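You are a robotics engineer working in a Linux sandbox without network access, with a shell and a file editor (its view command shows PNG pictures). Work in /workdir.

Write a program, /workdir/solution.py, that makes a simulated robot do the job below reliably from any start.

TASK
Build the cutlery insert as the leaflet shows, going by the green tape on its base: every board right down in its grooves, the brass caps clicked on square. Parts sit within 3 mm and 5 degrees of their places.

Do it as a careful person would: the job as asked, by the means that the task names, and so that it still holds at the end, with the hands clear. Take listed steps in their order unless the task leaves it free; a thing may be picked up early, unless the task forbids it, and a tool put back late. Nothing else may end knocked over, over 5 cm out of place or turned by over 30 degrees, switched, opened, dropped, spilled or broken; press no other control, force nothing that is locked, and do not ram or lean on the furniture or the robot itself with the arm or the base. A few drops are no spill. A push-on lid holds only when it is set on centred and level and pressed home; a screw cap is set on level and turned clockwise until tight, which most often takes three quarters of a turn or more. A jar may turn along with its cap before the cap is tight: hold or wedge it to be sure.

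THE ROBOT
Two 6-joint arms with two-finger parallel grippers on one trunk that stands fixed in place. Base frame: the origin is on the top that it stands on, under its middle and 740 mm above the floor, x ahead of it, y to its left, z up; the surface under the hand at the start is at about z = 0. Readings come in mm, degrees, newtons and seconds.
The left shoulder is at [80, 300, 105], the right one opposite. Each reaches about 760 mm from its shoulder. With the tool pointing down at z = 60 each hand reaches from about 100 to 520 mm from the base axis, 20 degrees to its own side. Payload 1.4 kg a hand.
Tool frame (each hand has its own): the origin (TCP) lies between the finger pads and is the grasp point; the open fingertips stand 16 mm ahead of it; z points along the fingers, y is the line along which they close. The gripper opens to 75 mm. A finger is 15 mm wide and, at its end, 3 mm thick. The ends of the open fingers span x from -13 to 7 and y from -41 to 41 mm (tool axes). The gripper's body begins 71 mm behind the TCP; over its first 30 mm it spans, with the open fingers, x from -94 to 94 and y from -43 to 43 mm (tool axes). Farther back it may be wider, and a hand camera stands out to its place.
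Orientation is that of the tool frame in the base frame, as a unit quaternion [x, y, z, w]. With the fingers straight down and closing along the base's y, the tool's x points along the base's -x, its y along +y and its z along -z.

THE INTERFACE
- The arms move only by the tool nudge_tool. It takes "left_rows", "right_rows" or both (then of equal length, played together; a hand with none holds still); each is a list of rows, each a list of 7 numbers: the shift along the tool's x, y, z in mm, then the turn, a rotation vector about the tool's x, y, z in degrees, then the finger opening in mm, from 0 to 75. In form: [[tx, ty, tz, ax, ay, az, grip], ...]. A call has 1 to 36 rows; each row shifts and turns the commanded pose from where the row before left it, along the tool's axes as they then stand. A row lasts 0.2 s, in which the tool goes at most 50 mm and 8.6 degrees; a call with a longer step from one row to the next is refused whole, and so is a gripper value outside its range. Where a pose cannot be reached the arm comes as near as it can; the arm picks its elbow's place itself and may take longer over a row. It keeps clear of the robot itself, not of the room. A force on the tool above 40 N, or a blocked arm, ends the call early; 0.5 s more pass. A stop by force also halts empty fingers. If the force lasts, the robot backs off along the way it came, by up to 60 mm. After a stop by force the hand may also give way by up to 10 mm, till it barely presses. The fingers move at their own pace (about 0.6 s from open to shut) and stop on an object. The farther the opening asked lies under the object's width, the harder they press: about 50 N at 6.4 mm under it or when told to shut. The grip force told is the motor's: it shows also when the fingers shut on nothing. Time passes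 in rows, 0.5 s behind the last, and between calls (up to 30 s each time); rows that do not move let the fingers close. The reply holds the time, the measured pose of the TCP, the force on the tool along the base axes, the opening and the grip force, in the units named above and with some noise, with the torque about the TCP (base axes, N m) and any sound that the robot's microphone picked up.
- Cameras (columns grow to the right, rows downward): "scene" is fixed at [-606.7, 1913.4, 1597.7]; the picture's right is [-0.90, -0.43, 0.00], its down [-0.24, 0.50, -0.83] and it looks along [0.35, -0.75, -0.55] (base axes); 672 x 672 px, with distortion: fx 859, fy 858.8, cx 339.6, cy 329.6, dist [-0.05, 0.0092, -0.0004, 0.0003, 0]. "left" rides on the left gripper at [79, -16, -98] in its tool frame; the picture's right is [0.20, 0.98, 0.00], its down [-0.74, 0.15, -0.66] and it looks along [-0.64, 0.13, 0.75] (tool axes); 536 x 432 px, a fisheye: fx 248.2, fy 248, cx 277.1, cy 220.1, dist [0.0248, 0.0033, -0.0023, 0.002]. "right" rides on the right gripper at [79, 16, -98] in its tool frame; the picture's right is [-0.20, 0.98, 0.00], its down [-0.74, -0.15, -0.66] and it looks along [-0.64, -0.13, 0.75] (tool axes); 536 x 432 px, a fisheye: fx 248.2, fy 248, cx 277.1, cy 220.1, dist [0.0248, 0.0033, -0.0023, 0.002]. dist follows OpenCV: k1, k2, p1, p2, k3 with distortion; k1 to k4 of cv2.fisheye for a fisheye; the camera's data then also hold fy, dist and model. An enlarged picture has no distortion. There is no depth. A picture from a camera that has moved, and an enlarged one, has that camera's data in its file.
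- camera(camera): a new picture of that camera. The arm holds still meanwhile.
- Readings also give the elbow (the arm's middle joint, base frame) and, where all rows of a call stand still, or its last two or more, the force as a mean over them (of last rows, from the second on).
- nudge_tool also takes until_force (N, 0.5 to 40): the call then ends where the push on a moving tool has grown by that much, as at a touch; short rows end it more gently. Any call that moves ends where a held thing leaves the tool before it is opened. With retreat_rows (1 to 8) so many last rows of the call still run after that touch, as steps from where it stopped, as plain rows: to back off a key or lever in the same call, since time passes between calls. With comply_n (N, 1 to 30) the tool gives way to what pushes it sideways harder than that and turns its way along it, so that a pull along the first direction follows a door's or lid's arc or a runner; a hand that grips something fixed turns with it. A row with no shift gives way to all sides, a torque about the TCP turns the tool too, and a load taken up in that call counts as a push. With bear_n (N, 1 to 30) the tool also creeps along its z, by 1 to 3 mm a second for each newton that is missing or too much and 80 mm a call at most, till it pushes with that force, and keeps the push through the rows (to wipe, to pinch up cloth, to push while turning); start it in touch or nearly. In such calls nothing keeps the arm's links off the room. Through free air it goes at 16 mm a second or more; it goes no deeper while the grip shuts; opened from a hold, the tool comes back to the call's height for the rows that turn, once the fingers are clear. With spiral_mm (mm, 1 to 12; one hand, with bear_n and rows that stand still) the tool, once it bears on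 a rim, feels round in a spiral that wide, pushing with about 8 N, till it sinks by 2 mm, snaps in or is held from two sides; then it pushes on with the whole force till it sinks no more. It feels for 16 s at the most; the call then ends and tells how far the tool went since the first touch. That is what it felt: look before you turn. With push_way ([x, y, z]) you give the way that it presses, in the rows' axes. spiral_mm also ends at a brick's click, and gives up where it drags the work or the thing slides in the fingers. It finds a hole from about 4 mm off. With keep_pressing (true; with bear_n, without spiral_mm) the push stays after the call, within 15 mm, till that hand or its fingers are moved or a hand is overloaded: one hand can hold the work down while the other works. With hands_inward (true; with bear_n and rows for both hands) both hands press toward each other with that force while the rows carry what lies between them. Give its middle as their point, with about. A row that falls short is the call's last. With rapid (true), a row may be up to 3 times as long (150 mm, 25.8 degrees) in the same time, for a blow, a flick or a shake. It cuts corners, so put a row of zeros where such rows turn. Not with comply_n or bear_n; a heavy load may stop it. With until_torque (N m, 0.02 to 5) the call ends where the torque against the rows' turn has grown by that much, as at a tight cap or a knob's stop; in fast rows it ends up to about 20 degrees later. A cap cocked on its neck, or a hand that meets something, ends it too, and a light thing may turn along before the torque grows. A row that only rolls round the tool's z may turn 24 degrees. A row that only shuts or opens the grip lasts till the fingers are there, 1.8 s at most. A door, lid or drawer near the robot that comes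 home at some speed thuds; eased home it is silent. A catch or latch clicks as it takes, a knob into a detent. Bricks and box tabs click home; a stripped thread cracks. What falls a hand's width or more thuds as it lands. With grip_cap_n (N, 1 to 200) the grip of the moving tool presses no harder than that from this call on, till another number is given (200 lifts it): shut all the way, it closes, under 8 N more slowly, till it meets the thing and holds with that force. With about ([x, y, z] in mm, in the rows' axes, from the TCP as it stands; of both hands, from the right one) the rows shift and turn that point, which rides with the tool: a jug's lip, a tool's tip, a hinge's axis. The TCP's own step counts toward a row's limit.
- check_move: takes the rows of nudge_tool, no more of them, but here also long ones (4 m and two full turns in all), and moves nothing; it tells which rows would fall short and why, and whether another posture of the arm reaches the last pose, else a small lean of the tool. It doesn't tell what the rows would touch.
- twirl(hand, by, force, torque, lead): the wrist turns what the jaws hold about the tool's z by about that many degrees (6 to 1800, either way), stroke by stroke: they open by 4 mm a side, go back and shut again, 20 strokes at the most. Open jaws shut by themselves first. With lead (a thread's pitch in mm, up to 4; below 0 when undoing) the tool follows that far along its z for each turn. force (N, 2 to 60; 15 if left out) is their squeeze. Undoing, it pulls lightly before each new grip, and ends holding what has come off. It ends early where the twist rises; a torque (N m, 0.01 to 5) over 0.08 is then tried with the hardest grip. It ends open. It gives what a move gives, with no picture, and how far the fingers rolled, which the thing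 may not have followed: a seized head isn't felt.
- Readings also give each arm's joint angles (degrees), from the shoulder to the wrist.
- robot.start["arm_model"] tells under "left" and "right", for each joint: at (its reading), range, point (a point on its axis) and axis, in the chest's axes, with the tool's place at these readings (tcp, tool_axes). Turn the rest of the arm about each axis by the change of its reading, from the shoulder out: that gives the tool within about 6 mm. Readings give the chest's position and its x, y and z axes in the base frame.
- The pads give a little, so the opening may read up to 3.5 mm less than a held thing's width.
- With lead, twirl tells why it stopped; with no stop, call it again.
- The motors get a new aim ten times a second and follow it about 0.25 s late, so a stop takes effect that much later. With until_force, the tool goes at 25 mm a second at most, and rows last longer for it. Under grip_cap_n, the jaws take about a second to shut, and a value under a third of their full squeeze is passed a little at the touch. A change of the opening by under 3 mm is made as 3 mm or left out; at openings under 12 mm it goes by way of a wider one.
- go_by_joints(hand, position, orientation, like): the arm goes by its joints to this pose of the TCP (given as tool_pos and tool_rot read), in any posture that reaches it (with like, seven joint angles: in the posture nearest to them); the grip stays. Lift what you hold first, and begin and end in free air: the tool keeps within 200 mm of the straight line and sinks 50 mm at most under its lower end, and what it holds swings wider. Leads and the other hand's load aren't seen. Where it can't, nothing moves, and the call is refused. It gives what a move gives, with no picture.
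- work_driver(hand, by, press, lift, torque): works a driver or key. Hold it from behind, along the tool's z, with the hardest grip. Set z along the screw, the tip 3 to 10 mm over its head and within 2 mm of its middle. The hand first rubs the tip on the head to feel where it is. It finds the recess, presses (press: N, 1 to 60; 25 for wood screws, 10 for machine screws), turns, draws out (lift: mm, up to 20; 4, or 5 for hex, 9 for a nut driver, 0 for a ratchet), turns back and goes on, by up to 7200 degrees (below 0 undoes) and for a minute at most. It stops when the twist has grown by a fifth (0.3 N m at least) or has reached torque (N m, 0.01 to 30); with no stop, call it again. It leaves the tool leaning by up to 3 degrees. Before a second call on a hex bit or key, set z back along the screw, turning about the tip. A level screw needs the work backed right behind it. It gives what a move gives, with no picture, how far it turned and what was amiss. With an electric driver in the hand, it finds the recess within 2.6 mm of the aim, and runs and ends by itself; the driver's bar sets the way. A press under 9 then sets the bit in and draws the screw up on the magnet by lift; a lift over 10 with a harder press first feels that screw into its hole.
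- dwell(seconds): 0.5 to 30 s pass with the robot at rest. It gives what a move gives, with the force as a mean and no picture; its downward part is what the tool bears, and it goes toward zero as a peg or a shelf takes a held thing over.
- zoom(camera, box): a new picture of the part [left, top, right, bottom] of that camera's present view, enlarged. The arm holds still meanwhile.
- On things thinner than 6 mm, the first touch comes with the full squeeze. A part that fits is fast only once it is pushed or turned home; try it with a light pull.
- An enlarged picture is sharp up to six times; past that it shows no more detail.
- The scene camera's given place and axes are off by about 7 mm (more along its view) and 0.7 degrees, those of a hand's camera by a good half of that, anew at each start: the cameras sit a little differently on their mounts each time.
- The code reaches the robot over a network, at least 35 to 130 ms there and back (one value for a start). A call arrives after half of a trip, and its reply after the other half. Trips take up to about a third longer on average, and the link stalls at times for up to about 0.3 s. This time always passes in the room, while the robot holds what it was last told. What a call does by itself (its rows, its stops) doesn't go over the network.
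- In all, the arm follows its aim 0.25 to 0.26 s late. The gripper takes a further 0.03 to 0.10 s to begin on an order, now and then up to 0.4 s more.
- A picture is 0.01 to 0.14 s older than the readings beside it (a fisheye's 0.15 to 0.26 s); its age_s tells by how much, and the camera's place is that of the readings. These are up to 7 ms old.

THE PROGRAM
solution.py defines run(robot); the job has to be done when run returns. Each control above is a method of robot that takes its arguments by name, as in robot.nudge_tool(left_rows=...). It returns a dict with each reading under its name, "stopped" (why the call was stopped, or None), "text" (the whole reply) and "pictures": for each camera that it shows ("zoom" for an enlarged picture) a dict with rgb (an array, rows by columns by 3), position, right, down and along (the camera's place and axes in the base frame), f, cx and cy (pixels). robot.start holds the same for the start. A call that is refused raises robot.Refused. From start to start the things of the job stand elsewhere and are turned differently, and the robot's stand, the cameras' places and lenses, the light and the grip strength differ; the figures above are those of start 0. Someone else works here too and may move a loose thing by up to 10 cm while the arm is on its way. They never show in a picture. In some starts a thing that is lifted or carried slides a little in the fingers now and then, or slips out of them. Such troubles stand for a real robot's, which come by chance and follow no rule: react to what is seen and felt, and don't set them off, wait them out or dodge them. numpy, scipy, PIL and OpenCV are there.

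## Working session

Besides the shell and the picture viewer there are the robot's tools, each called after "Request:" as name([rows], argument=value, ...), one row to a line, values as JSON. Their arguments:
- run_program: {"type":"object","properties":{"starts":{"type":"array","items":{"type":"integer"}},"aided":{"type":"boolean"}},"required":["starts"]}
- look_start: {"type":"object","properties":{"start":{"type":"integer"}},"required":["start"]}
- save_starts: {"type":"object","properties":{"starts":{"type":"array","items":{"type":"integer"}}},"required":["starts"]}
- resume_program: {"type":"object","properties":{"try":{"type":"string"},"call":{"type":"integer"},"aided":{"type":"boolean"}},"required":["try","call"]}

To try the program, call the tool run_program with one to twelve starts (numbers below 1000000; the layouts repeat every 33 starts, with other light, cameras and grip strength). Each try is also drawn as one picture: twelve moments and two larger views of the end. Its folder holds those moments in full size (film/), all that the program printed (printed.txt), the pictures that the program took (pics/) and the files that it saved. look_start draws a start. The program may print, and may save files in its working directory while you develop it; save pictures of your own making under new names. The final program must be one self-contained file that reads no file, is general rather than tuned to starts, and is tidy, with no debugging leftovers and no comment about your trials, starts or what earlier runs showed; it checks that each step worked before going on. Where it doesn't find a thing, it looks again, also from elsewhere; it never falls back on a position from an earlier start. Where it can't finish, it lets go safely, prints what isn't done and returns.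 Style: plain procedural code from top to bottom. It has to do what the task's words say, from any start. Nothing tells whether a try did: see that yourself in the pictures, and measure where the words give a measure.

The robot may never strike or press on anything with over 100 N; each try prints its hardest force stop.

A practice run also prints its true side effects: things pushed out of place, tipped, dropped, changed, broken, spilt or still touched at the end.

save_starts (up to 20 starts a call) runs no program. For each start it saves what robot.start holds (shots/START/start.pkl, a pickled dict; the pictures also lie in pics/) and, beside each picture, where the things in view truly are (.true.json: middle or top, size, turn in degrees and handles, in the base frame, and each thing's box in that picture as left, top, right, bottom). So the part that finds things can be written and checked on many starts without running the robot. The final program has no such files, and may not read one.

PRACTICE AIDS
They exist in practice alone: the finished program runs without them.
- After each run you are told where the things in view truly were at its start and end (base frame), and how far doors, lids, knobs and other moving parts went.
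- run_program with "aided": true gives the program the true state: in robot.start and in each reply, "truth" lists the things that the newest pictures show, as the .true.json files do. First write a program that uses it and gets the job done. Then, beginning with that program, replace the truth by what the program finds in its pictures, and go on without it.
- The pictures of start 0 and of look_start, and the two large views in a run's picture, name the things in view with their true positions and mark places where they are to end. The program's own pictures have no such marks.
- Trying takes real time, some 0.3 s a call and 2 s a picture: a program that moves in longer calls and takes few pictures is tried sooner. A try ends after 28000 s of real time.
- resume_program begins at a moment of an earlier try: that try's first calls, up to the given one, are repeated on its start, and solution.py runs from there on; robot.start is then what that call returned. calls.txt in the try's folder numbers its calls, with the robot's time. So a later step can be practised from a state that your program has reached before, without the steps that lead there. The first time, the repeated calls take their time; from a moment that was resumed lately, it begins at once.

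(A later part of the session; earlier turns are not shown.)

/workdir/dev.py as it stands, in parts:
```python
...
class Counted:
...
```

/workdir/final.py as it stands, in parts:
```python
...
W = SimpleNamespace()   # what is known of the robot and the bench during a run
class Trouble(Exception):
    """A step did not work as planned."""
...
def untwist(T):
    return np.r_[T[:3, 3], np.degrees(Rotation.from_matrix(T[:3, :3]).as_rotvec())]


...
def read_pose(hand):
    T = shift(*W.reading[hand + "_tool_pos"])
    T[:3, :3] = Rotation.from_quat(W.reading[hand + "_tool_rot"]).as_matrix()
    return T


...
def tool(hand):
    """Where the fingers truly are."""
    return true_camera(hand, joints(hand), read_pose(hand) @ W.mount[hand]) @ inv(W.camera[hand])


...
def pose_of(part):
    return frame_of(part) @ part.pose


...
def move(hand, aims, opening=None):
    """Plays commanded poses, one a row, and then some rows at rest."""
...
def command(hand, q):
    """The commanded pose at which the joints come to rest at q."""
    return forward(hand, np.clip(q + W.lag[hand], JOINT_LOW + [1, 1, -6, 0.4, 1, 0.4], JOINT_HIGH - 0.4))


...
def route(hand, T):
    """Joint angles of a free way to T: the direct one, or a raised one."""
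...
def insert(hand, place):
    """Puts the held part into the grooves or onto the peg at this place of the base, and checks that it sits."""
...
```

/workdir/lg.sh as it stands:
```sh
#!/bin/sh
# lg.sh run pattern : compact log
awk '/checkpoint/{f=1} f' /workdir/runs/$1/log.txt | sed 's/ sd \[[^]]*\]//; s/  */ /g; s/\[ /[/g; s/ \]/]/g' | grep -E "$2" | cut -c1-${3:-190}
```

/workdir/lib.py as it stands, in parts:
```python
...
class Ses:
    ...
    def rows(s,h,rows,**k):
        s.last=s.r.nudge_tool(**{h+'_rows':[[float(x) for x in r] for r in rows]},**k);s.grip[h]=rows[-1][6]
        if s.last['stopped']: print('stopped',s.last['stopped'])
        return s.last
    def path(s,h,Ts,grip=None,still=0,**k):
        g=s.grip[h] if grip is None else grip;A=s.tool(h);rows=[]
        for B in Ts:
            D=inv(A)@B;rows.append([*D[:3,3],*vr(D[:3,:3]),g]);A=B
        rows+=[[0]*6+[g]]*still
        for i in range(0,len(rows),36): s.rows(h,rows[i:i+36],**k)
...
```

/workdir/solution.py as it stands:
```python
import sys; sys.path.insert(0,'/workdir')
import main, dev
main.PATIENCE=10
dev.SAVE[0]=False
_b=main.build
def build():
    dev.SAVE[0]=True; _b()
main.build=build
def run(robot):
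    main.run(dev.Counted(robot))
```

Request:
run_program(starts=[19,9], aided=true)

```text
start 19: the program ran to its end; ended at 1516 s after 909 calls; force stops 0; side effects: none; picture: runs/032_start19/film.png
truly, at the start (base frame, mm): long oak wall middle [365.0, 512.0, 29.0], turned 0.0 degrees; short oak wall middle [320.0, 598.0, 29.0], turned 0.0 degrees; long oak wall middle [365.0, 555.0, 29.0], turned 0.0 degrees; short oak wall middle [320.0, 641.0, 29.0], turned 0.0 degrees; walnut divider middle [289.0, 777.0, 23.0], turned -45.0 degrees; walnut divider middle [113.0, -39.0, 23.0], turned 101.0 degrees; walnut divider middle [381.0, -275.0, 23.0], turned -151.0 degrees; beech slat middle [210.0, -145.0, 27.0], turned -90.0 degrees; beech slat middle [254.0, -145.0, 27.0], turned -90.0 degrees; beech slat middle [298.0, -145.0, 27.0], turned -90.0 degrees; beech slat middle [342.0, -145.0, 27.0], turned -90.0 degrees; beech slat middle [386.0, -145.0, 27.0], turned -90.0 degrees; beech slat middle [430.0, -145.0, 27.0], turned -90.0 degrees; beech slat middle [474.0, -145.0, 27.0], turned -90.0 degrees; brass corner cap middle [630.0, 650.0, 6.0], turned 160.0 degrees; brass corner cap middle [561.0, 673.0, 6.0], turned 3.0 degrees
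truly, at the end (base frame, mm): long oak wall middle [212.0, 250.0, 33.0], turned -90.0 degrees; short oak wall middle [340.0, 62.0, 33.0], turned 0.0 degrees; long oak wall middle [468.0, 250.0, 33.0], turned 90.0 degrees; short oak wall middle [340.0, 438.0, 33.0], turned -180.0 degrees; walnut divider middle [340.0, 250.0, 31.0], turned 0.0 degrees; walnut divider middle [341.0, 344.0, 31.0], turned -180.0 degrees; walnut divider middle [340.0, 156.0, 31.0], turned 180.0 degrees; beech slat middle [400.0, 297.0, 31.0], turned 90.0 degrees; beech slat middle [400.0, 391.0, 31.0], turned 90.0 degrees; beech slat middle [280.0, 203.0, 31.0], turned -90.0 degrees; beech slat middle [400.0, 203.0, 31.0], turned -90.0 degrees; beech slat middle [280.0, 109.0, 31.0], turned -90.0 degrees; beech slat middle [340.0, 109.0, 31.0], turned -90.0 degrees; beech slat middle [400.0, 109.0, 31.0], turned -90.0 degrees; brass corner cap middle [212.0, 438.0, 65.0], turned 179.0 degrees; brass corner cap middle [468.0, 62.0, 65.0], turned 0.0 degrees
the insert is built

start 9: the program ran to its end; ended at 1274 s after 873 calls; force stops 0; side effects: none; picture: runs/032_start9/film.png
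truly, at the start (base frame, mm): long oak wall middle [365.0, 12.0, 29.0], turned 0.0 degrees; short oak wall middle [320.0, 98.0, 29.0], turned 0.0 degrees; long oak wall middle [365.0, 55.0, 29.0], turned 0.0 degrees; short oak wall middle [320.0, 141.0, 29.0], turned 0.0 degrees; walnut divider middle [418.0, 280.0, 23.0], turned -2.0 degrees; walnut divider middle [102.0, -584.0, 23.0], turned -100.0 degrees; walnut divider middle [320.0, -555.0, 27.0], turned 0.0 degrees; beech slat middle [210.0, -645.0, 27.0], turned -90.0 degrees; beech slat middle [254.0, -645.0, 27.0], turned -90.0 degrees; beech slat middle [298.0, -645.0, 27.0], turned -90.0 degrees; beech slat middle [342.0, -645.0, 27.0], turned -90.0 degrees; beech slat middle [386.0, -645.0, 27.0], turned -90.0 degrees; beech slat middle [430.0, -645.0, 27.0], turned -90.0 degrees; beech slat middle [474.0, -645.0, 27.0], turned -90.0 degrees; brass corner cap middle [636.0, 44.0, 6.0], turned -87.0 degrees; brass corner cap middle [658.0, 150.0, 6.0], turned -22.0 degrees
truly, at the end (base frame, mm): long oak wall middle [211.0, -250.0, 33.0], turned -90.0 degrees; short oak wall middle [339.0, -62.0, 33.0], turned 180.0 degrees; long oak wall middle [468.0, -250.0, 33.0], turned 90.0 degrees; short oak wall middle [339.0, -438.0, 33.0], turned 0.0 degrees; walnut divider middle [339.0, -157.0, 31.0], turned 0.0 degrees; walnut divider middle [339.0, -251.0, 31.0], turned 0.0 degrees; walnut divider middle [339.0, -345.0, 31.0], turned 0.0 degrees; beech slat middle [279.0, -392.0, 31.0], turned -90.0 degrees; beech slat middle [399.0, -297.0, 31.0], turned 90.0 degrees; beech slat middle [279.0, -297.0, 31.0], turned 90.0 degrees; beech slat middle [339.0, -392.0, 31.0], turned -90.0 degrees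; beech slat middle [399.0, -392.0, 31.0], turned -89.0 degrees; beech slat middle [399.0, -204.0, 31.0], turned 90.0 degrees; beech slat middle [400.0, -110.0, 31.0], turned 90.0 degrees; brass corner cap middle [468.0, -62.0, 65.0], turned -90.0 degrees; brass corner cap middle [212.0, -62.0, 65.0], turned -91.0 degrees
the insert is built
```

```bash
cd /workdir; cat > sm.sh <<'E'
#!/bin/sh
# sm.sh run : one line per move
./lg.sh $1 "plan|RETRY|TROUBLE|STOP|check |search|fallen|ASTRAY|lift|put down|meeting|press |room" 400 | awk '
/ plan /{if(l)print l, m; l=$0; sub(/grip \[[^]]*\]/,"",l); gsub(/\.[0-9]+/,"",l); m=""; r=99; next}
/ room /{if($3<r)r=$3; next}
/ press /{p=$3; s=($0~/snap/); next}
/ check /{c=$0; sub(/.*check/,"",c); m=m " |room " int(r) (p?" P" p (s?"snap":"NOSNAP"):"") c; p=""; next}
{m=m "\n      " substr($0,1,150)} END{print l, m}'
E
chmod +x sm.sh; ./sm.sh 032_start19; ./sm.sh 032_start9
```

```text
246 plan long wall [355 518 54] left  -6 lean 0 to [-128. 0. 58.] -90 cost 6 5  |room 26 [0.65 0.48 0.97] 0.84 true [212, 250, 33] y-90.0 t0
321 plan long wall [356 563 53] left  -6 lean 0 to [128. 0. 58.] 90 cost 7 7  |room 30 [0.55 0.48 0.64] 0.90 true [468, 250, 33] y90.0 t0
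370 plan short wall [311 604 54] left  -6 lean 0 to [0. -188. 58.] 0 cost 7 5  |room 31 [0.12 0.89 0.66] 0.83 true [340, 62, 33] y0.0 t0
421 plan short wall [311 647 55] left  2 lean 0 to [0. 188. 58.] 180 cost 10 15  |room 31 [0.48 1.4 0.3] 0.68 true [340, 438, 33] y-180.0 t0
478 plan divider [279 783 47] left  -2 lean 8 to [0. 0. 54.] 180 cost 19 7  |room 22 [0.22 0.75 0.27] 0.80 true [340, 250, 31] y0.0 t0
538 plan divider [386 -270 46] right  -30 lean 0 to [0. -94. 54.] 0 cost 2 26  |room 21 [0.9 0.76 0.61] 0.68 true [340, 155, 31] y-180.0 t0
611 plan divider [112 -38 49] left  -6 lean 0 to [0. 94. 54.] 180 cost 21 8  |room 24 [0.4 0.22 0.23] 0.74 true [340, 344, 31] y-180.0 t0
686 plan slat [210 -141 49] left  -10 lean 0 to [60. 47. 54.] -90 cost 7 8  |room 14 [0.15 0.24 0.68] 0.93 true [400, 297, 31] y90.0 t0
739 plan slat [255 -141 49.] left  -14 lean 0 to [60. 141. 54.] -90 cost 7 10  |room 15 [0.16 0.48 0.83] 0.82 true [400, 391, 31] y90.0 t0
794 plan slat [300 -141 48] left  -18 lean 0 to [-60. -47. 54.] 90 cost 7 10  |room 22 [0.62 0.19 0.63] 0.86 true [280, 203, 31] y-90.0 t0
851 plan slat [346 -136 48] left  -22 lean 0 to [60. -47. 54.] 90 cost 7 12  |room 19 [0.82 0.45 0.34] 0.96 true [400, 203, 31] y-90.0 t0
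908 plan slat [391 -137 48] right  -14 lean 0 to [-60. -141. 54.] 90 cost 6 10  |room 20 [1.17 0.4 1.86] 0.91 true [280, 109, 31] y-90.0 t0
967 plan slat [440 -130 49] right  -22 lean 0 to [0. -141. 54.] 90 cost 7 12  |room 21 [1.22 0.4 1.5] 0.80 true [341, 109, 31] y-90.0 t0
1012 plan slat [485. -129 50] right  -30 lean 0 to [60. -141. 54.] 90 cost 3 22 
      1048 RETRY [2.5 -1.59] |room 14 [1.26 0.2 1.63] 0.78 true [400, 109, 31] y-90.0 t0
1071 plan cap [503 22 11] left  -18 lean 0 to [128. 188. 70.] 90 cost 14 19  |room 1 P16snap [0.3 0.62 0.35] 0.85 true -
1143 plan cap [598 -64 11] right  -30 lean 0 to [-128. -188. 70.] 90 cost 8 28  |room 2 P16snap [1.22 0.75 0.37] 0.86 true -
1203 plan cap [547 686 12] left  -45 lean 0 to [128. -188. 70.] 0 cost 8 47  |room 2 P16snap [0.85 0.23 0.75] 0.94 true [468, 62, 65] y0.0 t0
1274 plan cap [617 663 12] left  -48 lean -40 to [-128. 188. 70.] 0 cost 87 52 
      1326 put down 12.60 [145.62 -319.9 12.] 30.00
1365 plan cap [490. -60. 12.] right  -3 lean 0 to [-54 -315 12.] 90 cost 11 131 
1443 plan cap [290 -59 12.] left  -6 lean 0 to [-128. 188. 70.] 90 cost 9 15  |room 0 P12snap [0.31 0.52 1.22] 0.89 true [212, 438, 65] y179.0 t0
248 plan long wall [369 4 53] right  -6 lean 0 to [-128. 0. 58.] -90 cost 7 6  |room 31 [0.42 0.96 0.82] 0.63 true [212, -250, 33] y-90.0 t0
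322 plan long wall [369 45 54] right  -10 lean 0 to [128. 0. 58.] 90 cost 7 7  |room 30 [0.47 0.69 1.83] 0.89 true [468, -250, 33] y90.0 t0
369 plan short wall [323 96 53] right  -2 lean 0 to [0. 188. 58.] 180 cost 12 11  |room 30 [0.07 0.45 0.83] 0.71 true [340, -62, 33] y180.0 t0
421 plan short wall [328 133 54] right  -26 lean 0 to [0. -188. 58.] 0 cost 4 15  |room 27 [0.96 0.45 0.96] 0.59 true [339, -438, 33] y0.0 t0
478 plan divider [80 -589 49] right  -6 lean 0 to [0. 0. 54.] 180 cost 3 5  |room 20 [1.18 0.36 2.32] 0.70 true [339, -250, 31] y0.0 t0
533 plan divider [304 -566 49] right  -6 lean 0 to [0. -94. 54.] 180 cost 6 5  |room 21 [0.35 0.63 0.62] 0.72 true [339, -344, 31] y0.0 t0
580 plan divider [428 273 44] left  -34 lean 0 to [0. 94. 54.] 180 cost 2 35  |room 22 [0.33 0.9 0.29] 0.78 true [340, -156, 31] y0.0 t0
652 plan slat [235 -655 50] right  -6 lean 0 to [60. -47. 54.] -90 cost 9 7  |room 16 [0.36 0.31 0.95] 0.91 true [399, -297, 31] y90.0 t0
714 plan slat [279 -657 49] right  -6 lean 0 to [-60. -47. 54.] -90 cost 7 7 
      762 RETRY [0. 0.] |room 17 [1.24 0.31 1.01] 0.83 true [279, -297, 31] y90.0 t0
786 plan slat [412 -662 49] right  -22 lean 0 to [60. 47. 54.] -90 cost 9 11  |room 25 [0.1 0.39 0.61] 0.95 true [399, -204, 31] y90.0 t0
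842 plan slat [456 -666 49] right  -30 lean 0 to [60. 141. 54.] -90 cost 8 20  |room 20 [0.68 0.47 1.3] 0.86 true [400, -110, 31] y90.0 t0
901 plan slat [193 -656 50] right  -6 lean 0 to [-60. -141. 54.] 90 cost 2 7  |room 14 [0.36 0.18 0.28] 0.93 true [279, -392, 31] y-90.0 t0
948 plan slat [324 -658 48] right  -10 lean 0 to [0. -141. 54.] 90 cost 7 8  |room 16 [0.19 0.3 0.2] 0.96 true [339, -392, 31] y-90.0 t0
992 plan slat [369 -660 48] right  -14 lean 0 to [60. -141. 54.] 90 cost 3 10  |room 18 [5.51 0.56 0.2] 0.82 true [399, -392, 31] y-89.0 t0
1040 plan cap [357 -522 12] right  -6 lean 0 to [128. -188. 70.] 180 cost 8 16  |room 4 P12snap [1.16 0.1 0.57] 0.90 true -
1095 plan cap [476 -540 11] right  -6 lean 0 to [-128. -188. 70.] 0 cost 11 15  |room 3 P16snap [0.62 0.9 1.41] 0.73 true -
1155 plan cap [659 135 10] left  -36 lean 0 to [-128. 188. 70.] 0 cost 10 36  |room 3 P16snap [0.25 0.49 1.22] 0.74 true [212, -62, 65] y-91.0 t0
1211 plan cap [640 29 11] left  -45 lean 0 to [128. 188. 70.] 0 cost 10 48  |room 1 P16snap [1.72 0.39 0.54] 0.72 true [468, -62, 65] y-90.0 t0
```

View /workdir/runs/032_start19/film.png

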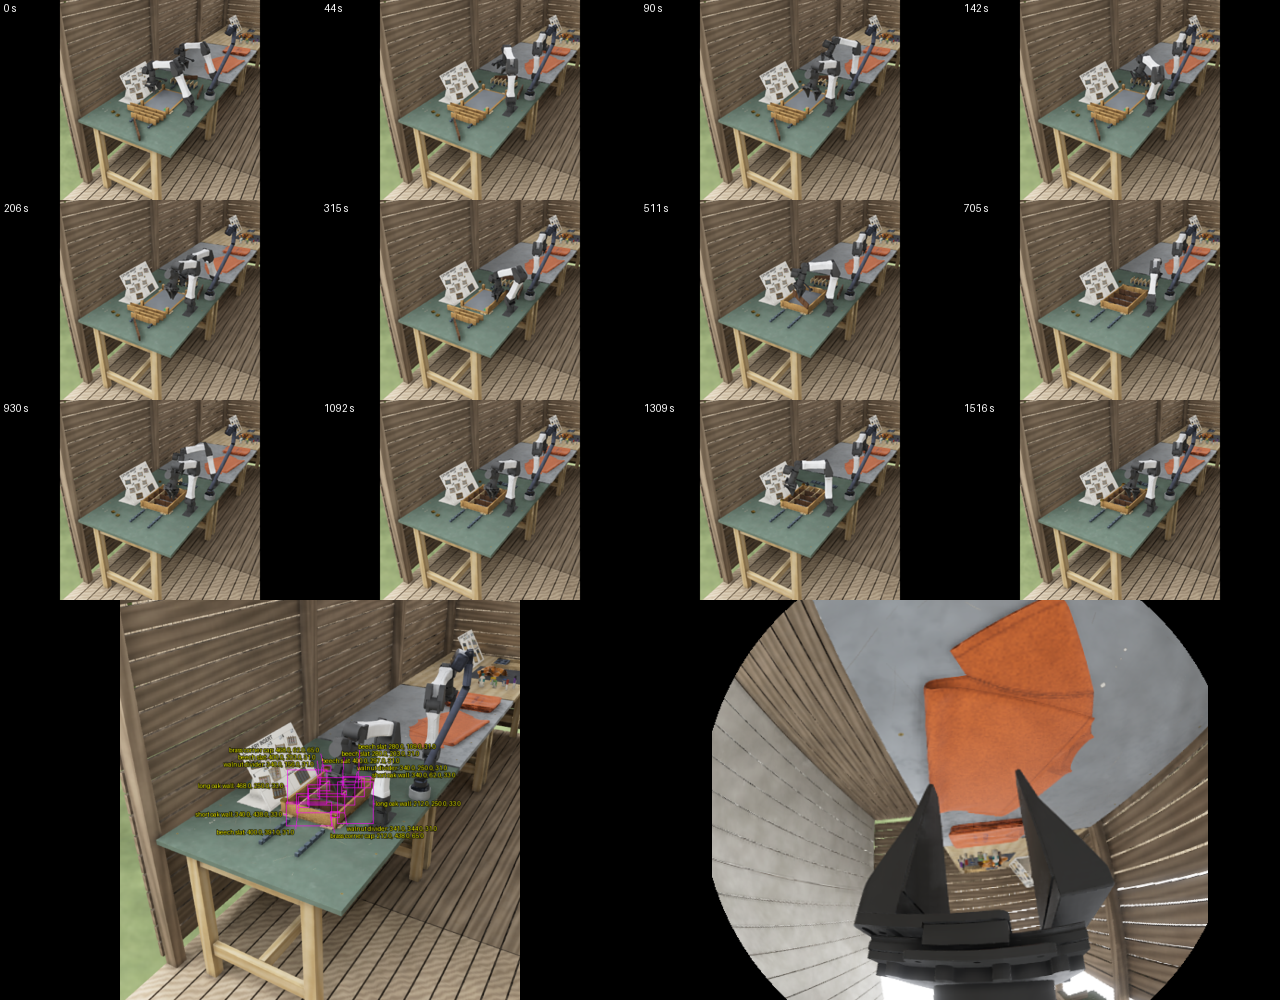

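```bash
cd /workdir && tail -8 runs/032_start19/calls.txt; ls runs/032_start19/film; tail -3 runs/032_start19/log.txt | cut -c1-200; python -c "
import cv2,glob
f=sorted(glob.glob('runs/032_start19/film/*'))
a=cv2.imread(f[-1]);b=cv2.imread(f[1]);import numpy as np
cv2.imwrite('/tmp/m.png',np.hstack([cv2.resize(x[100:450,100:600],None,fx=1.3,fy=1.3) for x in (b,a)]))"
```

```text
902 1506.2 s nudge_tool
903 1508.6 s nudge_tool
904 1508.8 s zoom
905 1508.9 s zoom
906 1509.3 s zoom
907 1510.5 s go_by_joints
908 1511.3 s go_by_joints
909 1515.8 s nudge_tool
00_0s.png
01_44s.png
02_90s.png
03_142s.png
04_206s.png
05_315s.png
06_511s.png
07_705s.png
08_930s.png
09_1092s.png
10_1309s.png
11_1516s.png
1509 [422] base scene share 0.83 n 881 sd [0.23 0.37 0.23 0.05 0.04 0.05] [-0.01  0.12 -0.01 -0.01 -0.01 -0.05] [(0.83)]
1509 [423] part cap share 0.94 n 150 sd [0.05 0.13 0.21 0.5  0.54 0.25] 0.94 [-0.17 -0.38  1.05  0.1  -0.59 -0.55]
1509  check [0.31 0.52 1.22] 0.89 true [212, 438, 65] y179.0 t0
```

View /tmp/m.png

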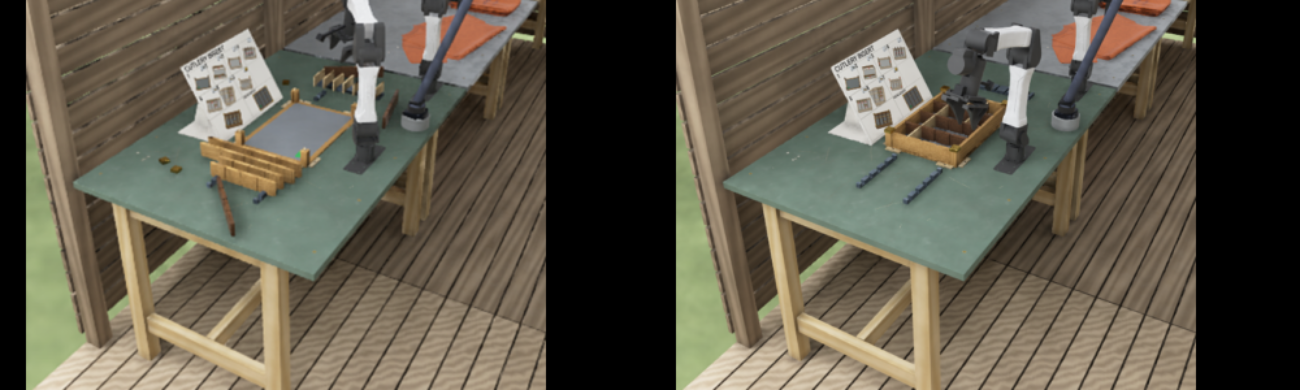

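```bash
cd /workdir && cp -r src src_032 && cp final.py final_032.py
cat > sol_drop.py <<'E'
import sys, time; sys.path.insert(0,'/workdir')
import numpy as np
import main, dev
from main import W
main.PATIENCE=14
dev.SAVE[0]=False
LIMIT=2700
rng=np.random.default_rng(int(time.time()*1000)%100000)
armed=[False];dropped={}
_b,_pick,_travel=main.build,main.pick,main.travel
def build():
    dev.SAVE[0]=True; _b()
def pick(hand,part,grip,lean):
    if time.time()-dev.T0>LIMIT:
        W.mishaps=99; raise main.Trouble('time')
    upright=main.pose_of(part)[2,2]>0.97
    _pick(hand,part,grip,lean)
    n=sum(p.slot is not None for p in W.parts)
    armed[0]=upright and n not in dropped and n in (0,1,2,3,4,5,6,7,9,11)
    if armed[0]: dropped[n]=1
def travel(hand,T,opening=None,exact=False):
    if not (armed[0] and W.held[hand]): return _travel(hand,T,opening,exact)
    armed[0]=False
    aims=[main.command(hand,q) for q in main.route(hand,T)]
    k=int(rng.integers(1,9));rows=[]
    for i,aim in enumerate(aims[:k+2]):
        rows.append(main.untwist(main.inv(W.aim[hand])@aim).tolist()+[0. if i<k-1 else 34.]);W.aim[hand]=aim
    W.reading=W.robot.nudge_tool(**{hand+'_rows':rows},rapid=True)
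    dev.LOG('STOP injected',k,main.tool(hand)[:3,3],W.reading['stopped'],W.reading['text'].partition('heard:')[2])
    if W.reading['stopped']: W.aim[hand]=main.read_pose(hand)
    main.move(hand,[],0)
    raise main.Trouble('injected slip')
main.build,main.pick,main.travel=build,pick,travel
def run(robot):
    main.run(dev.Counted(robot))
E
cp sol_drop.py solution.py
```

```text
(no output)
```

Request:
run_program(starts=[14,0], aided=true)

```text
start 14: the program ran to its end; ended at 2280 s after 1165 calls; force stops 0; side effects: none; picture: runs/033_start14/film.png
truly, at the start (base frame, mm): long oak wall middle [365.0, 212.0, 29.0], turned 0.0 degrees; short oak wall middle [320.0, 298.0, 29.0], turned 0.0 degrees; long oak wall middle [365.0, 255.0, 29.0], turned 0.0 degrees; short oak wall middle [320.0, 341.0, 29.0], turned 0.0 degrees; walnut divider middle [469.0, 470.0, 23.0], turned 0.0 degrees; walnut divider middle [320.0, -312.0, 27.0], turned 0.0 degrees; walnut divider middle [320.0, -355.0, 27.0], turned 0.0 degrees; beech slat middle [210.0, -445.0, 27.0], turned -90.0 degrees; beech slat middle [254.0, -445.0, 27.0], turned -90.0 degrees; beech slat middle [298.0, -445.0, 27.0], turned -90.0 degrees; beech slat middle [342.0, -445.0, 27.0], turned -90.0 degrees; beech slat middle [386.0, -445.0, 27.0], turned -90.0 degrees; beech slat middle [430.0, -445.0, 27.0], turned -90.0 degrees; beech slat middle [474.0, -445.0, 27.0], turned -90.0 degrees; brass corner cap middle [663.0, 208.0, 6.0], turned -133.0 degrees; brass corner cap middle [503.0, 404.0, 6.0], turned -98.0 degrees
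truly, at the end (base frame, mm): long oak wall middle [468.0, -50.0, 33.0], turned 90.0 degrees; short oak wall middle [340.0, -238.0, 33.0], turned 0.0 degrees; long oak wall middle [212.0, -50.0, 33.0], turned -90.0 degrees; short oak wall middle [340.0, 138.0, 33.0], turned -180.0 degrees; walnut divider middle [339.0, 43.0, 31.0], turned -180.0 degrees; walnut divider middle [340.0, -50.0, 31.0], turned 0.0 degrees; walnut divider middle [340.0, -144.0, 31.0], turned 0.0 degrees; beech slat middle [210.0, -445.0, 27.0], turned -90.0 degrees; beech slat middle [254.0, -445.0, 27.0], turned -90.0 degrees; beech slat middle [298.0, -445.0, 27.0], turned -90.0 degrees; beech slat middle [342.0, -445.0, 27.0], turned -90.0 degrees; beech slat middle [399.0, 91.0, 31.0], turned -90.0 degrees; beech slat middle [281.0, -97.0, 31.0], turned 90.0 degrees; beech slat middle [339.0, 90.0, 31.0], turned 90.0 degrees; brass corner cap middle [663.0, 208.0, 6.0], turned -133.0 degrees; brass corner cap middle [502.0, 403.0, 6.0], turned -96.0 degrees
injected slip
injected slip
injected slip
injected slip
injected slip
injected slip
injected slip
injected slip
the fingers did not get down beside a slat
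it found no way there; nothing moved
the hands cannot pass a slat between them
injected slip
stopped in row 10 (right hand): the held thing left the tool; the commanded pose is now the measured one
time
giving up
not fitted: 5 x slat, 4 x cap

start 0: the program ran to its end; ended at 2408 s after 1101 calls; force stops 0; side effects: none; picture: runs/033_start0/film.png
truly, at the start (base frame, mm): long oak wall middle [365.0, 112.0, 29.0], turned 0.0 degrees; short oak wall middle [320.0, 198.0, 29.0], turned 0.0 degrees; long oak wall middle [365.0, 155.0, 29.0], turned 0.0 degrees; short oak wall middle [320.0, 241.0, 29.0], turned 0.0 degrees; walnut divider middle [476.0, 375.0, 23.0], turned 176.0 degrees; walnut divider middle [320.0, -412.0, 27.0], turned 0.0 degrees; walnut divider middle [102.0, -555.0, 23.0], turned 88.0 degrees; beech slat middle [210.0, -545.0, 27.0], turned -90.0 degrees; beech slat middle [254.0, -545.0, 27.0], turned -90.0 degrees; beech slat middle [298.0, -545.0, 27.0], turned -90.0 degrees; beech slat middle [342.0, -545.0, 27.0], turned -90.0 degrees; beech slat middle [386.0, -545.0, 27.0], turned -90.0 degrees; beech slat middle [430.0, -545.0, 27.0], turned -90.0 degrees; beech slat middle [474.0, -545.0, 27.0], turned -90.0 degrees; brass corner cap middle [645.0, 171.0, 6.0], turned 170.0 degrees; brass corner cap middle [507.0, 251.0, 6.0], turned -67.0 degrees
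truly, at the end (base frame, mm): long oak wall middle [467.0, -151.0, 33.0], turned 90.0 degrees; short oak wall middle [339.0, -340.0, 33.0], turned -180.0 degrees; long oak wall middle [211.0, -151.0, 33.0], turned 90.0 degrees; short oak wall middle [340.0, 37.0, 33.0], turned 180.0 degrees; walnut divider middle [476.0, 375.0, 23.0], turned 176.0 degrees; walnut divider middle [316.0, -411.0, 33.0], turned -1.0 degrees; walnut divider middle [339.0, -151.0, 31.0], turned 180.0 degrees; beech slat middle [210.0, -545.0, 27.0], turned -90.0 degrees; beech slat middle [254.0, -545.0, 27.0], turned -90.0 degrees; beech slat middle [298.0, -545.0, 27.0], turned -90.0 degrees; beech slat middle [342.0, -545.0, 27.0], turned -90.0 degrees; beech slat middle [386.0, -545.0, 27.0], turned -90.0 degrees; beech slat middle [430.0, -545.0, 27.0], turned -90.0 degrees; beech slat middle [474.0, -545.0, 27.0], turned -90.0 degrees; brass corner cap middle [645.0, 171.0, 6.0], turned 170.0 degrees; brass corner cap middle [507.0, 251.0, 6.0], turned -67.0 degrees
injected slip
stopped in row 9 (right hand): the held thing left the tool; the commanded pose is now the measured one
stopped in row 6 (right hand): the held thing left the tool; the commanded pose is now the measured one
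injected slip
a long wall does not go into its place
injected slip
stopped in row 9 (right hand): the held thing left the tool; the commanded pose is now the measured one
injected slip
injected slip
injected slip
time
giving up
not fitted: 2 x divider, 7 x slat, 4 x cap
```

```bash
cd /workdir; ./sm.sh 033_start14 | cut -c1-170
```

```text
256 plan long wall [361 203 51] left  -6 lean 0 to [-128. 0. 58.] -90 cost 6 5 
      298 STOP injected 7 [310.53 122.82 143.37] None 
      300 TROUBLE injected slip
      304 search ['long wall'] [336.57 107.44 149.45] 5
      398 fallen long wall [363.17 172.9 20.23] [-0. -1. 0.01] -0.68
      398 lift 114.05 left [376.64 172.6 32.41 1.08 178.11 1.] [-0. -1. -0.] 0
      424 meeting 1.85 31 [297.23 73.47 221.99 9.66 67.12 -111.17] [-22. 0. -22. -179.75 0. 9.42] [68.8 -22.24 120.5 47.91 124.03 -89.87] [42.92 23.3 68.1 4
      478 put down 7.33 [-200.74 54.62 50.] -90.00
501 plan long wall [129 0 50.] right  10 lean 0 to [128. 0. 58.] 90 cost 10 23  |room 27 [0.48 0.34 0.36] 0.86 true [468, -50, 33] y90.0 t0
558 plan long wall [362 246 50] left  -6 lean 0 to [-128. 0. 58.] -90 cost 6 5 
      591 STOP injected 3 [328.91 227.66 142.07] None 
      593 TROUBLE injected slip
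      596 search ['long wall'] [356.98 223.18 145.86] 5
      680 fallen long wall [350.55 246.83 25.37] [-0. -0. 1.] -0.99
680 plan long wall [350 246 50] left  -6 lean 0 to [-128. 0. 58.] -90 cost 6 5  |room 32 [0.58 0.36 1.82] 0.76 true [212, -50, 33] y-90.0 t0
729 plan short wall [320. 334 52] left  -6 lean 0 to [-172 534 50.] 150 cost 6 111 
      758 STOP injected 2 [320.59 356.2 119.56] None 
      760 TROUBLE injected slip
      765 search ['short wall'] [306.24 352.96 124.48] 5
      814 fallen short wall [317.44 355.83 20.27] [-0. -1. 0.01] 0.48
      814 lift 119.79 left [330.94 355.78 32.42 -0.72 178.27 1.2] [-0. -1. -0.] 0
      834 meeting 1.38 26 [295.83 79.84 236.75 9.64 62.55 -111.22] [-14. 0. -22. -179.75 0. 9.42] [69.51 -25.03 121.5 46.74 126.41 -88.33] [44.67 24.9 61.21
      884 put down 7.05 [0. 0. 58.] -120.00
904 plan short wall [329 -58 58.] left  -2 lean 0 to [0. 188. 58.] 180 cost 13 6  |room 26 [0.25 0.48 0.83] 0.93 true [340, 138, 33] y180.0 t0
964 plan short wall [317 292 51] left  -10 lean 0 to [0. 40. 58.] -60 cost 2 117 
      989 STOP injected 8 [372.85 173.6 156.58] None 
      991 TROUBLE injected slip
      994 search ['short wall'] [362.99 178.96 162.26] 5
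      1077 fallen short wall [341.86 241.51 39.24] [-0.01 0. 1.] -14.07
1077 plan short wall [342 241 64] left  -10 lean 0 to [0. 40. 58.] -60 cost 3 117 
1121 plan short wall [330 -18 58.] right  -2 lean 0 to [0. -188. 58.] 0 cost 7 6  |room 24 [0.57 0.82 1.15] 0.56 true [340, -238, 33] y0.0 t0
1184 plan divider [299 -320 48] right  -6 lean 0 to [0. -94. 54.] 0 cost 7 5 
      1204 STOP injected 3 [311.11 -314.79 143.26] None 
      1205 TROUBLE injected slip
      1208 search ['divider'] [297.31 -314.13 148.66] 5
      1299 fallen divider [298.86 -321.24 26.03] [-0.01 -0.02 1.] -1.55
1299 plan divider [299 -320 49] right  -6 lean 0 to [0. 0. 54.] 0 cost 7 5  |room 23 [0.1 0.05 0.42] 0.61 true [340, -50, 31] y0.0 t0
1345 plan divider [305 -365 49] right  -6 lean 0 to [0. -94. 54.] 180 cost 7 5 
      1366 STOP injected 5 [320.27 -330.68 148.48] None thud
      1367 TROUBLE injected slip
      1370 search ['divider'] [307.53 -329.51 152.08] 5
      1418 fallen divider [298.02 -361.4 25.44] [0.01 -0. 1.] 178.48
1418 plan divider [298 -361 48] right  -6 lean 0 to [0. -94. 54.] 180 cost 6 5  |room 24 [0.35 0.46 0.16] 0.66 true [341, -144, 31] y0.0 t0
1462 plan divider [471 460 41] left  -10 lean 0 to [0. 94. 54.] 180 cost 6 7 
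      1493 STOP injected 6 [490.23 369.67 138.23] None 
      1494 TROUBLE injected slip
      1498 search ['divider'] [479.17 369.93 142.73] 5
      1558 fallen divider [494.15 387.89 16.64] [0.04 -1. -0.01] 165.40
      1558 lift 121.95 left [505.46 384.87 29.07 21.93 170.81 -1.02] [-0. -1. -0.] 0
      1577 meeting -0.25 97 [287.27 36.98 197.33 -12.05 -48.72 156.87] [36. 0. -22. 0. 174. 0.] [20.09 3.21 103.84 47.65 37.78 19.92] [64.97 -3.32 101.13 43
      1620 put down 7.03 [-200.41 52.18 46.] 90.00
1642 plan divider [129 0 46.] right  -10 lean 0 to [0. 94. 54.] 0 cost 7 7  |room 24 [0.24 0.33 0.38] 0.67 true [340, 44, 31] y-180.0 t0
1683 plan slat [361 -454 49] right  -6 lean 0 to [60. -47. 54.] -90 cost 8 7 
      1707 STOP injected 7 [382.79 -374.82 139.63] None 
      1709 TROUBLE injected slip
      1712 search ['slat'] [383.87 -374.53 146.4] 5
      1754 fallen slat [307.16 -309.39 3.] [-0. 1. -0.] 100.94
      1754 lift 168.12 right [303.56 -290.75 19.27 -124.18 102.48 28.67] [0. 1. 0.] 0
      1772 meeting 18.74 22 [308.64 -61.25 184.61 -44.37 95.19 89.95] [0. 0. -22. 179.32 -0. 15.69] [67.49 -7.42 108.68 63.09 119.59 -107.03] [33.94 11.48 1
      1804 TROUBLE the fingers did not get down beside a slat
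      1806 TROUBLE it found no way there; nothing moved
      1810 TROUBLE the hands cannot pass a slat between them
      1812 meeting 32.94 3 [363.01 -14.23 171.59 111.07 -25.75 -85.14] [-20. 0. -22. 0. 150. 0.] [28.99 19.77 75.55 66.48 72.47 106.44] [65.99 8.58 124.59 -
      1880 put down 11.51 [0. 141. 54.] -90.00 |room 3 [1.09 0.91 0.15] 0.43 true [341, 90, 31] y-90.0 t0
1910 plan slat [332 83 54.] left  -6 lean 0 to [60. 141. 54.] -90 cost 7 14  |room 9 [0.73 0.85 0.38] 0.47 true [399, 91, 31] y-90.0 t0
1949 plan slat [405 -455 49] right  -6 lean 0 to [-60. -47. 54.] -90 cost 6 7  |room 16 [0.23 0.51 0.07] 0.87 true [281, -97, 31] y90.0 t0
2007 plan slat [450 -457 49] right  -10 lean 0 to [60. 47. 54.] -90 cost 4 9 
      2031 STOP injected 5 [462.74 -393.14 145.59] None 
      2032 TROUBLE injected slip
      2036 search ['slat'] [463.64 -393.15 149.4] 5
      2086 fallen slat [406.32 -477.28 16.31] [-0. -1. -0.02] 119.31
      2086 lift 107.10 right [418.51 -499.55 31.6 89.74 153.26 -0.35] [-0. -1. -0.] 0
      2104 STOP stopped in row 10 (right hand): the held thing left the tool; the commanded pose is now the measured one [] [-29.7 40.3 53.9 79. 92.8 33.3] 
      2104 TROUBLE stopped in row 10 (right hand): the held thing left the tool; the commanded pose is now the measured one
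      2109 search ['slat'] [386.27 -489.38 89.69] 5
      2165 fallen slat [419.49 -507.62 11.35] [0.19 -0.98 -0.03] 91.51
      2165 lift 113.99 right [419.71 -533.46 22.45 125.66 128.34 3.03] [-0. -1. -0.] 0
      2186 meeting 11.15 51 [415.61 40.58 170.13 -51.83 -0.07 -29.42] [0. 0. -22. 0. 170. 0.] [54.24 2.31 108.45 21.73 96.68 -102.67] [17.83 28.51 73.02 57.
      2236 put down 6.91 [0. 141. 54.] -90.00 |room 26 [1.33 0.54 0.74] 0.61 true [339, 90, 31] y90.0 t0
2265 plan slat [332 83 54.] right  -14 lean 0 to [60. 47. 54.] -90 cost 9 9 
      2265 TROUBLE time
```

```bash
cd /workdir && ./sm.sh 033_start0 | cut -c1-170
```

```text
248 plan long wall [384 94 55] right  -22 lean 0 to [128. 0. 58.] 90 cost 8 11 
      301 STOP injected 7 [369.81 52.56 174.21] None thud
      303 TROUBLE injected slip
      308 search ['long wall'] [405.14 58.21 179.28] 5
      438 fallen long wall [378.88 53.08 28.27] [0.02 -0.54 0.84] 176.11
      438 lift 15.51 right [348.84 44.93 44.67 8.6 166.9 48.48] [0. 0. 1.] 0
      460 STOP stopped in row 9 (right hand): the held thing left the tool; the commanded pose is now the measured one [] [43.7 21.7 87. 42. 73.9 46.1] [350
      460 TROUBLE stopped in row 9 (right hand): the held thing left the tool; the commanded pose is now the measured one
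      464 search ['long wall'] [379.42 40.09 116.95] 5
      575 fallen long wall [373.41 82.42 22.64] [-0.02 1. 0.] -12.15
      575 lift 117.31 left [386.74 79.58 34.64 18.93 177.9 -0.43] [0. 1. 0.] 0
      597 meeting 1.19 244 [284.31 -43.07 188.82 38.43 -15.54 6.54] [-28. 0. -22. 0. 162. 0.] [35.47 -3.12 112.63 28.92 62.45 45.27] [49.92 -25.53 127.03 25
      640 put down 6.01 [-70. 0. 58.] 90.00
663 plan long wall [271 -160 58.] right  -2 lean 0 to [128. 0. 58.] 90 cost 5 9 
      677 STOP stopped in row 6 (right hand): the held thing left the tool; the commanded pose is now the measured one [] [39. -3.7 112.6 68.1 89.1 -54.5] [
      677 TROUBLE stopped in row 6 (right hand): the held thing left the tool; the commanded pose is now the measured one
      682 search ['long wall'] [268.83 -164.05 105.91] 5
      800 fallen long wall [266.41 -165.76 31.92] [0. -0.01 1.] 86.19
800 plan long wall [266 -165 56] right  -6 lean 0 to [128. 0. 58.] 90 cost 5 7  |room 27 [0.29 0.32 2.3] 0.71 true [468, -151, 33] y90.0 t0
851 plan long wall [382 141 51] left  -14 lean 0 to [-128. 0. 58.] -90 cost 6 8 
      888 STOP injected 7 [322.53 14.63 160.54] None 
      890 TROUBLE injected slip
      893 search ['long wall'] [344.4 -7.06 166.1] 5
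      1006 fallen long wall [375.35 103.8 24.16] [0.03 -0.99 -0.17] 167.35
      1006 lift 117.41 left [387.34 98.98 36.13 20.23 173.27 13.73] [-0. -1. -0.] 0
      1042 meeting 2.25 271 [262.54 24.88 181.13 -5.15 49.82 -155.39] [28. -0. -22. -176.69 0. 34.35] [29.06 -24.2 136.21 22.56 65.63 64.85] [55.5 -8.38 110
      1086 put down 6.06 [-221.09 152.06 50.] -90.00
1109 plan long wall [129 -0 50.] right  -2 lean 0 to [-128. 0. 58.] -90 cost 9 6 
      1137 RETRY [-0.85 -0.44]
      1150 RETRY [-1.76 2.49]
      1162 RETRY [-0.39 -0.06]
      1175 RETRY [1. -1.47]
      1177 TROUBLE a long wall does not go into its place
      1180 put down 5.57 [-70. 0. 58.] -90.00
1198 plan long wall [271 -162 58.] right  -10 lean 0 to [-128. 0. 58.] -90 cost 6 6 
      1223 RETRY [1.31 -0.33] |room 26 [1.18 0.43 1.23] 0.84 true [212, -151, 33] y90.0 t180
1246 plan short wall [341 189 53] left  -22 lean 0 to [0. 40. 58.] -60 cost 7 122 
      1290 STOP injected 1 [348.78 181.85 142.83] None 
      1292 TROUBLE injected slip
      1295 search ['short wall'] [338.21 182.74 149.21] 5
      1405 fallen short wall [335.42 160.8 27.65] [-0. 1. -0.02] -9.19
      1405 lift 110.30 left [348.67 158.39 39.83 14.29 177.43 1.68] [0. 1. 0.] 0
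      1442 meeting 16.26 13 [402.36 -55.02 249.08 63.99 -62.45 80.7] [-36. 0. -22. -179.75 0. 9.42] [61.41 11.02 116.31 -50.94 161.07 -6.16] [15.29 18.47 10
      1492 put down 6.45 [0. 40. 58.] -90.00
      1502 STOP stopped in row 9 (right hand): the held thing left the tool; the commanded pose is now the measured one [] [43. 13.2 79.6 73.2 86. -49.7] [3
      1502 TROUBLE stopped in row 9 (right hand): the held thing left the tool; the commanded pose is now the measured one
      1506 search ['short wall'] [340.52 -129.63 164.1] 5
      1623 fallen short wall [378.55 -129.86 14.] [-0. -1. -0.] 85.72
      1623 lift 125.46 right [379.55 -116.46 26.21 -121.43 130.86 2.12] [-0. -1. -0.] 0
      1643 meeting -0.82 56 [287.43 32.4 189.75 -32.41 -18.67 17.07] [-36. 0. -22. -179.75 0. 9.42] [35.49 13.83 92.07 43.08 39.91 15.26] [59.51 -17.6 120.2
      1688 put down 6.93 [-221.28 153.23 50.] 90.00
1710 plan short wall [126 0 50.] right  -10 lean 0 to [0. -188. 58.] 0 cost 5 9 
      1769 RETRY [2.28 -0.5]
      1778 RETRY [0.07 -0.46] |room 26 [0.09 0.56 0.71] 0.46 true [339, -340, 33] y-180.0 t180
1802 plan short wall [332 230 52] left  -6 lean 0 to [-117 519 50.] 120 cost 2 115 
      1837 STOP injected 4 [327.07 277.32 124.54] None 
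      1839 TROUBLE injected slip
      1842 search ['short wall'] [316.38 270.37 131.92] 5
      1927 fallen short wall [327.97 273.88 26.24] [-0.02 -0.95 -0.32] 5.81
      1927 lift 116.51 left [341.15 279.2 37.54 -9.68 175.44 -29.15] [-0. -1. -0.] 0
      1945 meeting 1.94 50 [269.1 -65.04 175.13 -12.86 64.64 -159.66] [-14. 0. -22. -179.75 0. 9.42] [54.77 -10.06 119. 34.73 68.37 -102.75] [28.58 3.41 101
      1995 put down 5.98 [0. 40. 58.] -120.00
2018 plan short wall [340 -125 58.] right  -14 lean 0 to [0. 188. 58.] 180 cost 5 8  |room 29 [0.73 0.33 1.03] 0.70 true [340, 37, 33] y180.0 t0
2062 plan divider [73 -563 47] right  -6 lean 0 to [0. 0. 54.] 180 cost 3 5 
      2090 STOP injected 3 [75.93 -566.75 142.07] None 
      2091 TROUBLE injected slip
      2094 search ['divider'] [77.85 -554.26 146.74] 5
      2144 fallen divider [34.56 -551.9 6.] [-0. -1. 0.] 81.11
      2144 lift 123.81 right [26.92 -600.74 18.21 135.76 116.17 -2.37] [-0. -1. -0.] 0
      2162 meeting -1.57 54 [305.58 -79.63 175.89 -65.55 4.32 -25.58] [14. 0. -22. 0. 174. 0.] [62. -22.14 119.06 54.54 93.23 -105.17] [35.99 20.59 93.28 24
      2214 put down 7.20 [-214.12 93.67 46.] -90.00
2239 plan divider [129 -60 46.] right  -10 lean 0 to [0. 0. 54.] 180 cost 8 6  |room 43 [0.35 0.52 0.24] 0.46 true [339, -151, 31] y180.0 t0
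2314 plan divider [305 -427 50] right  -6 lean 0 to [0. -94. 54.] 180 cost 4 5 
      2334 STOP injected 3 [317.59 -418.5 147.95] None 
      2336 TROUBLE injected slip
      2339 search ['divider'] [304.32 -416.59 150.88] 5
      2396 fallen divider [298.23 -425.38 32.25] [-0.05 0.2 0.98] 175.73
2396 plan divider [297 -420 54] right  -6 lean 0 to [0. -94. 54.] 180 cost 5 5 
      2396 TROUBLE time
```

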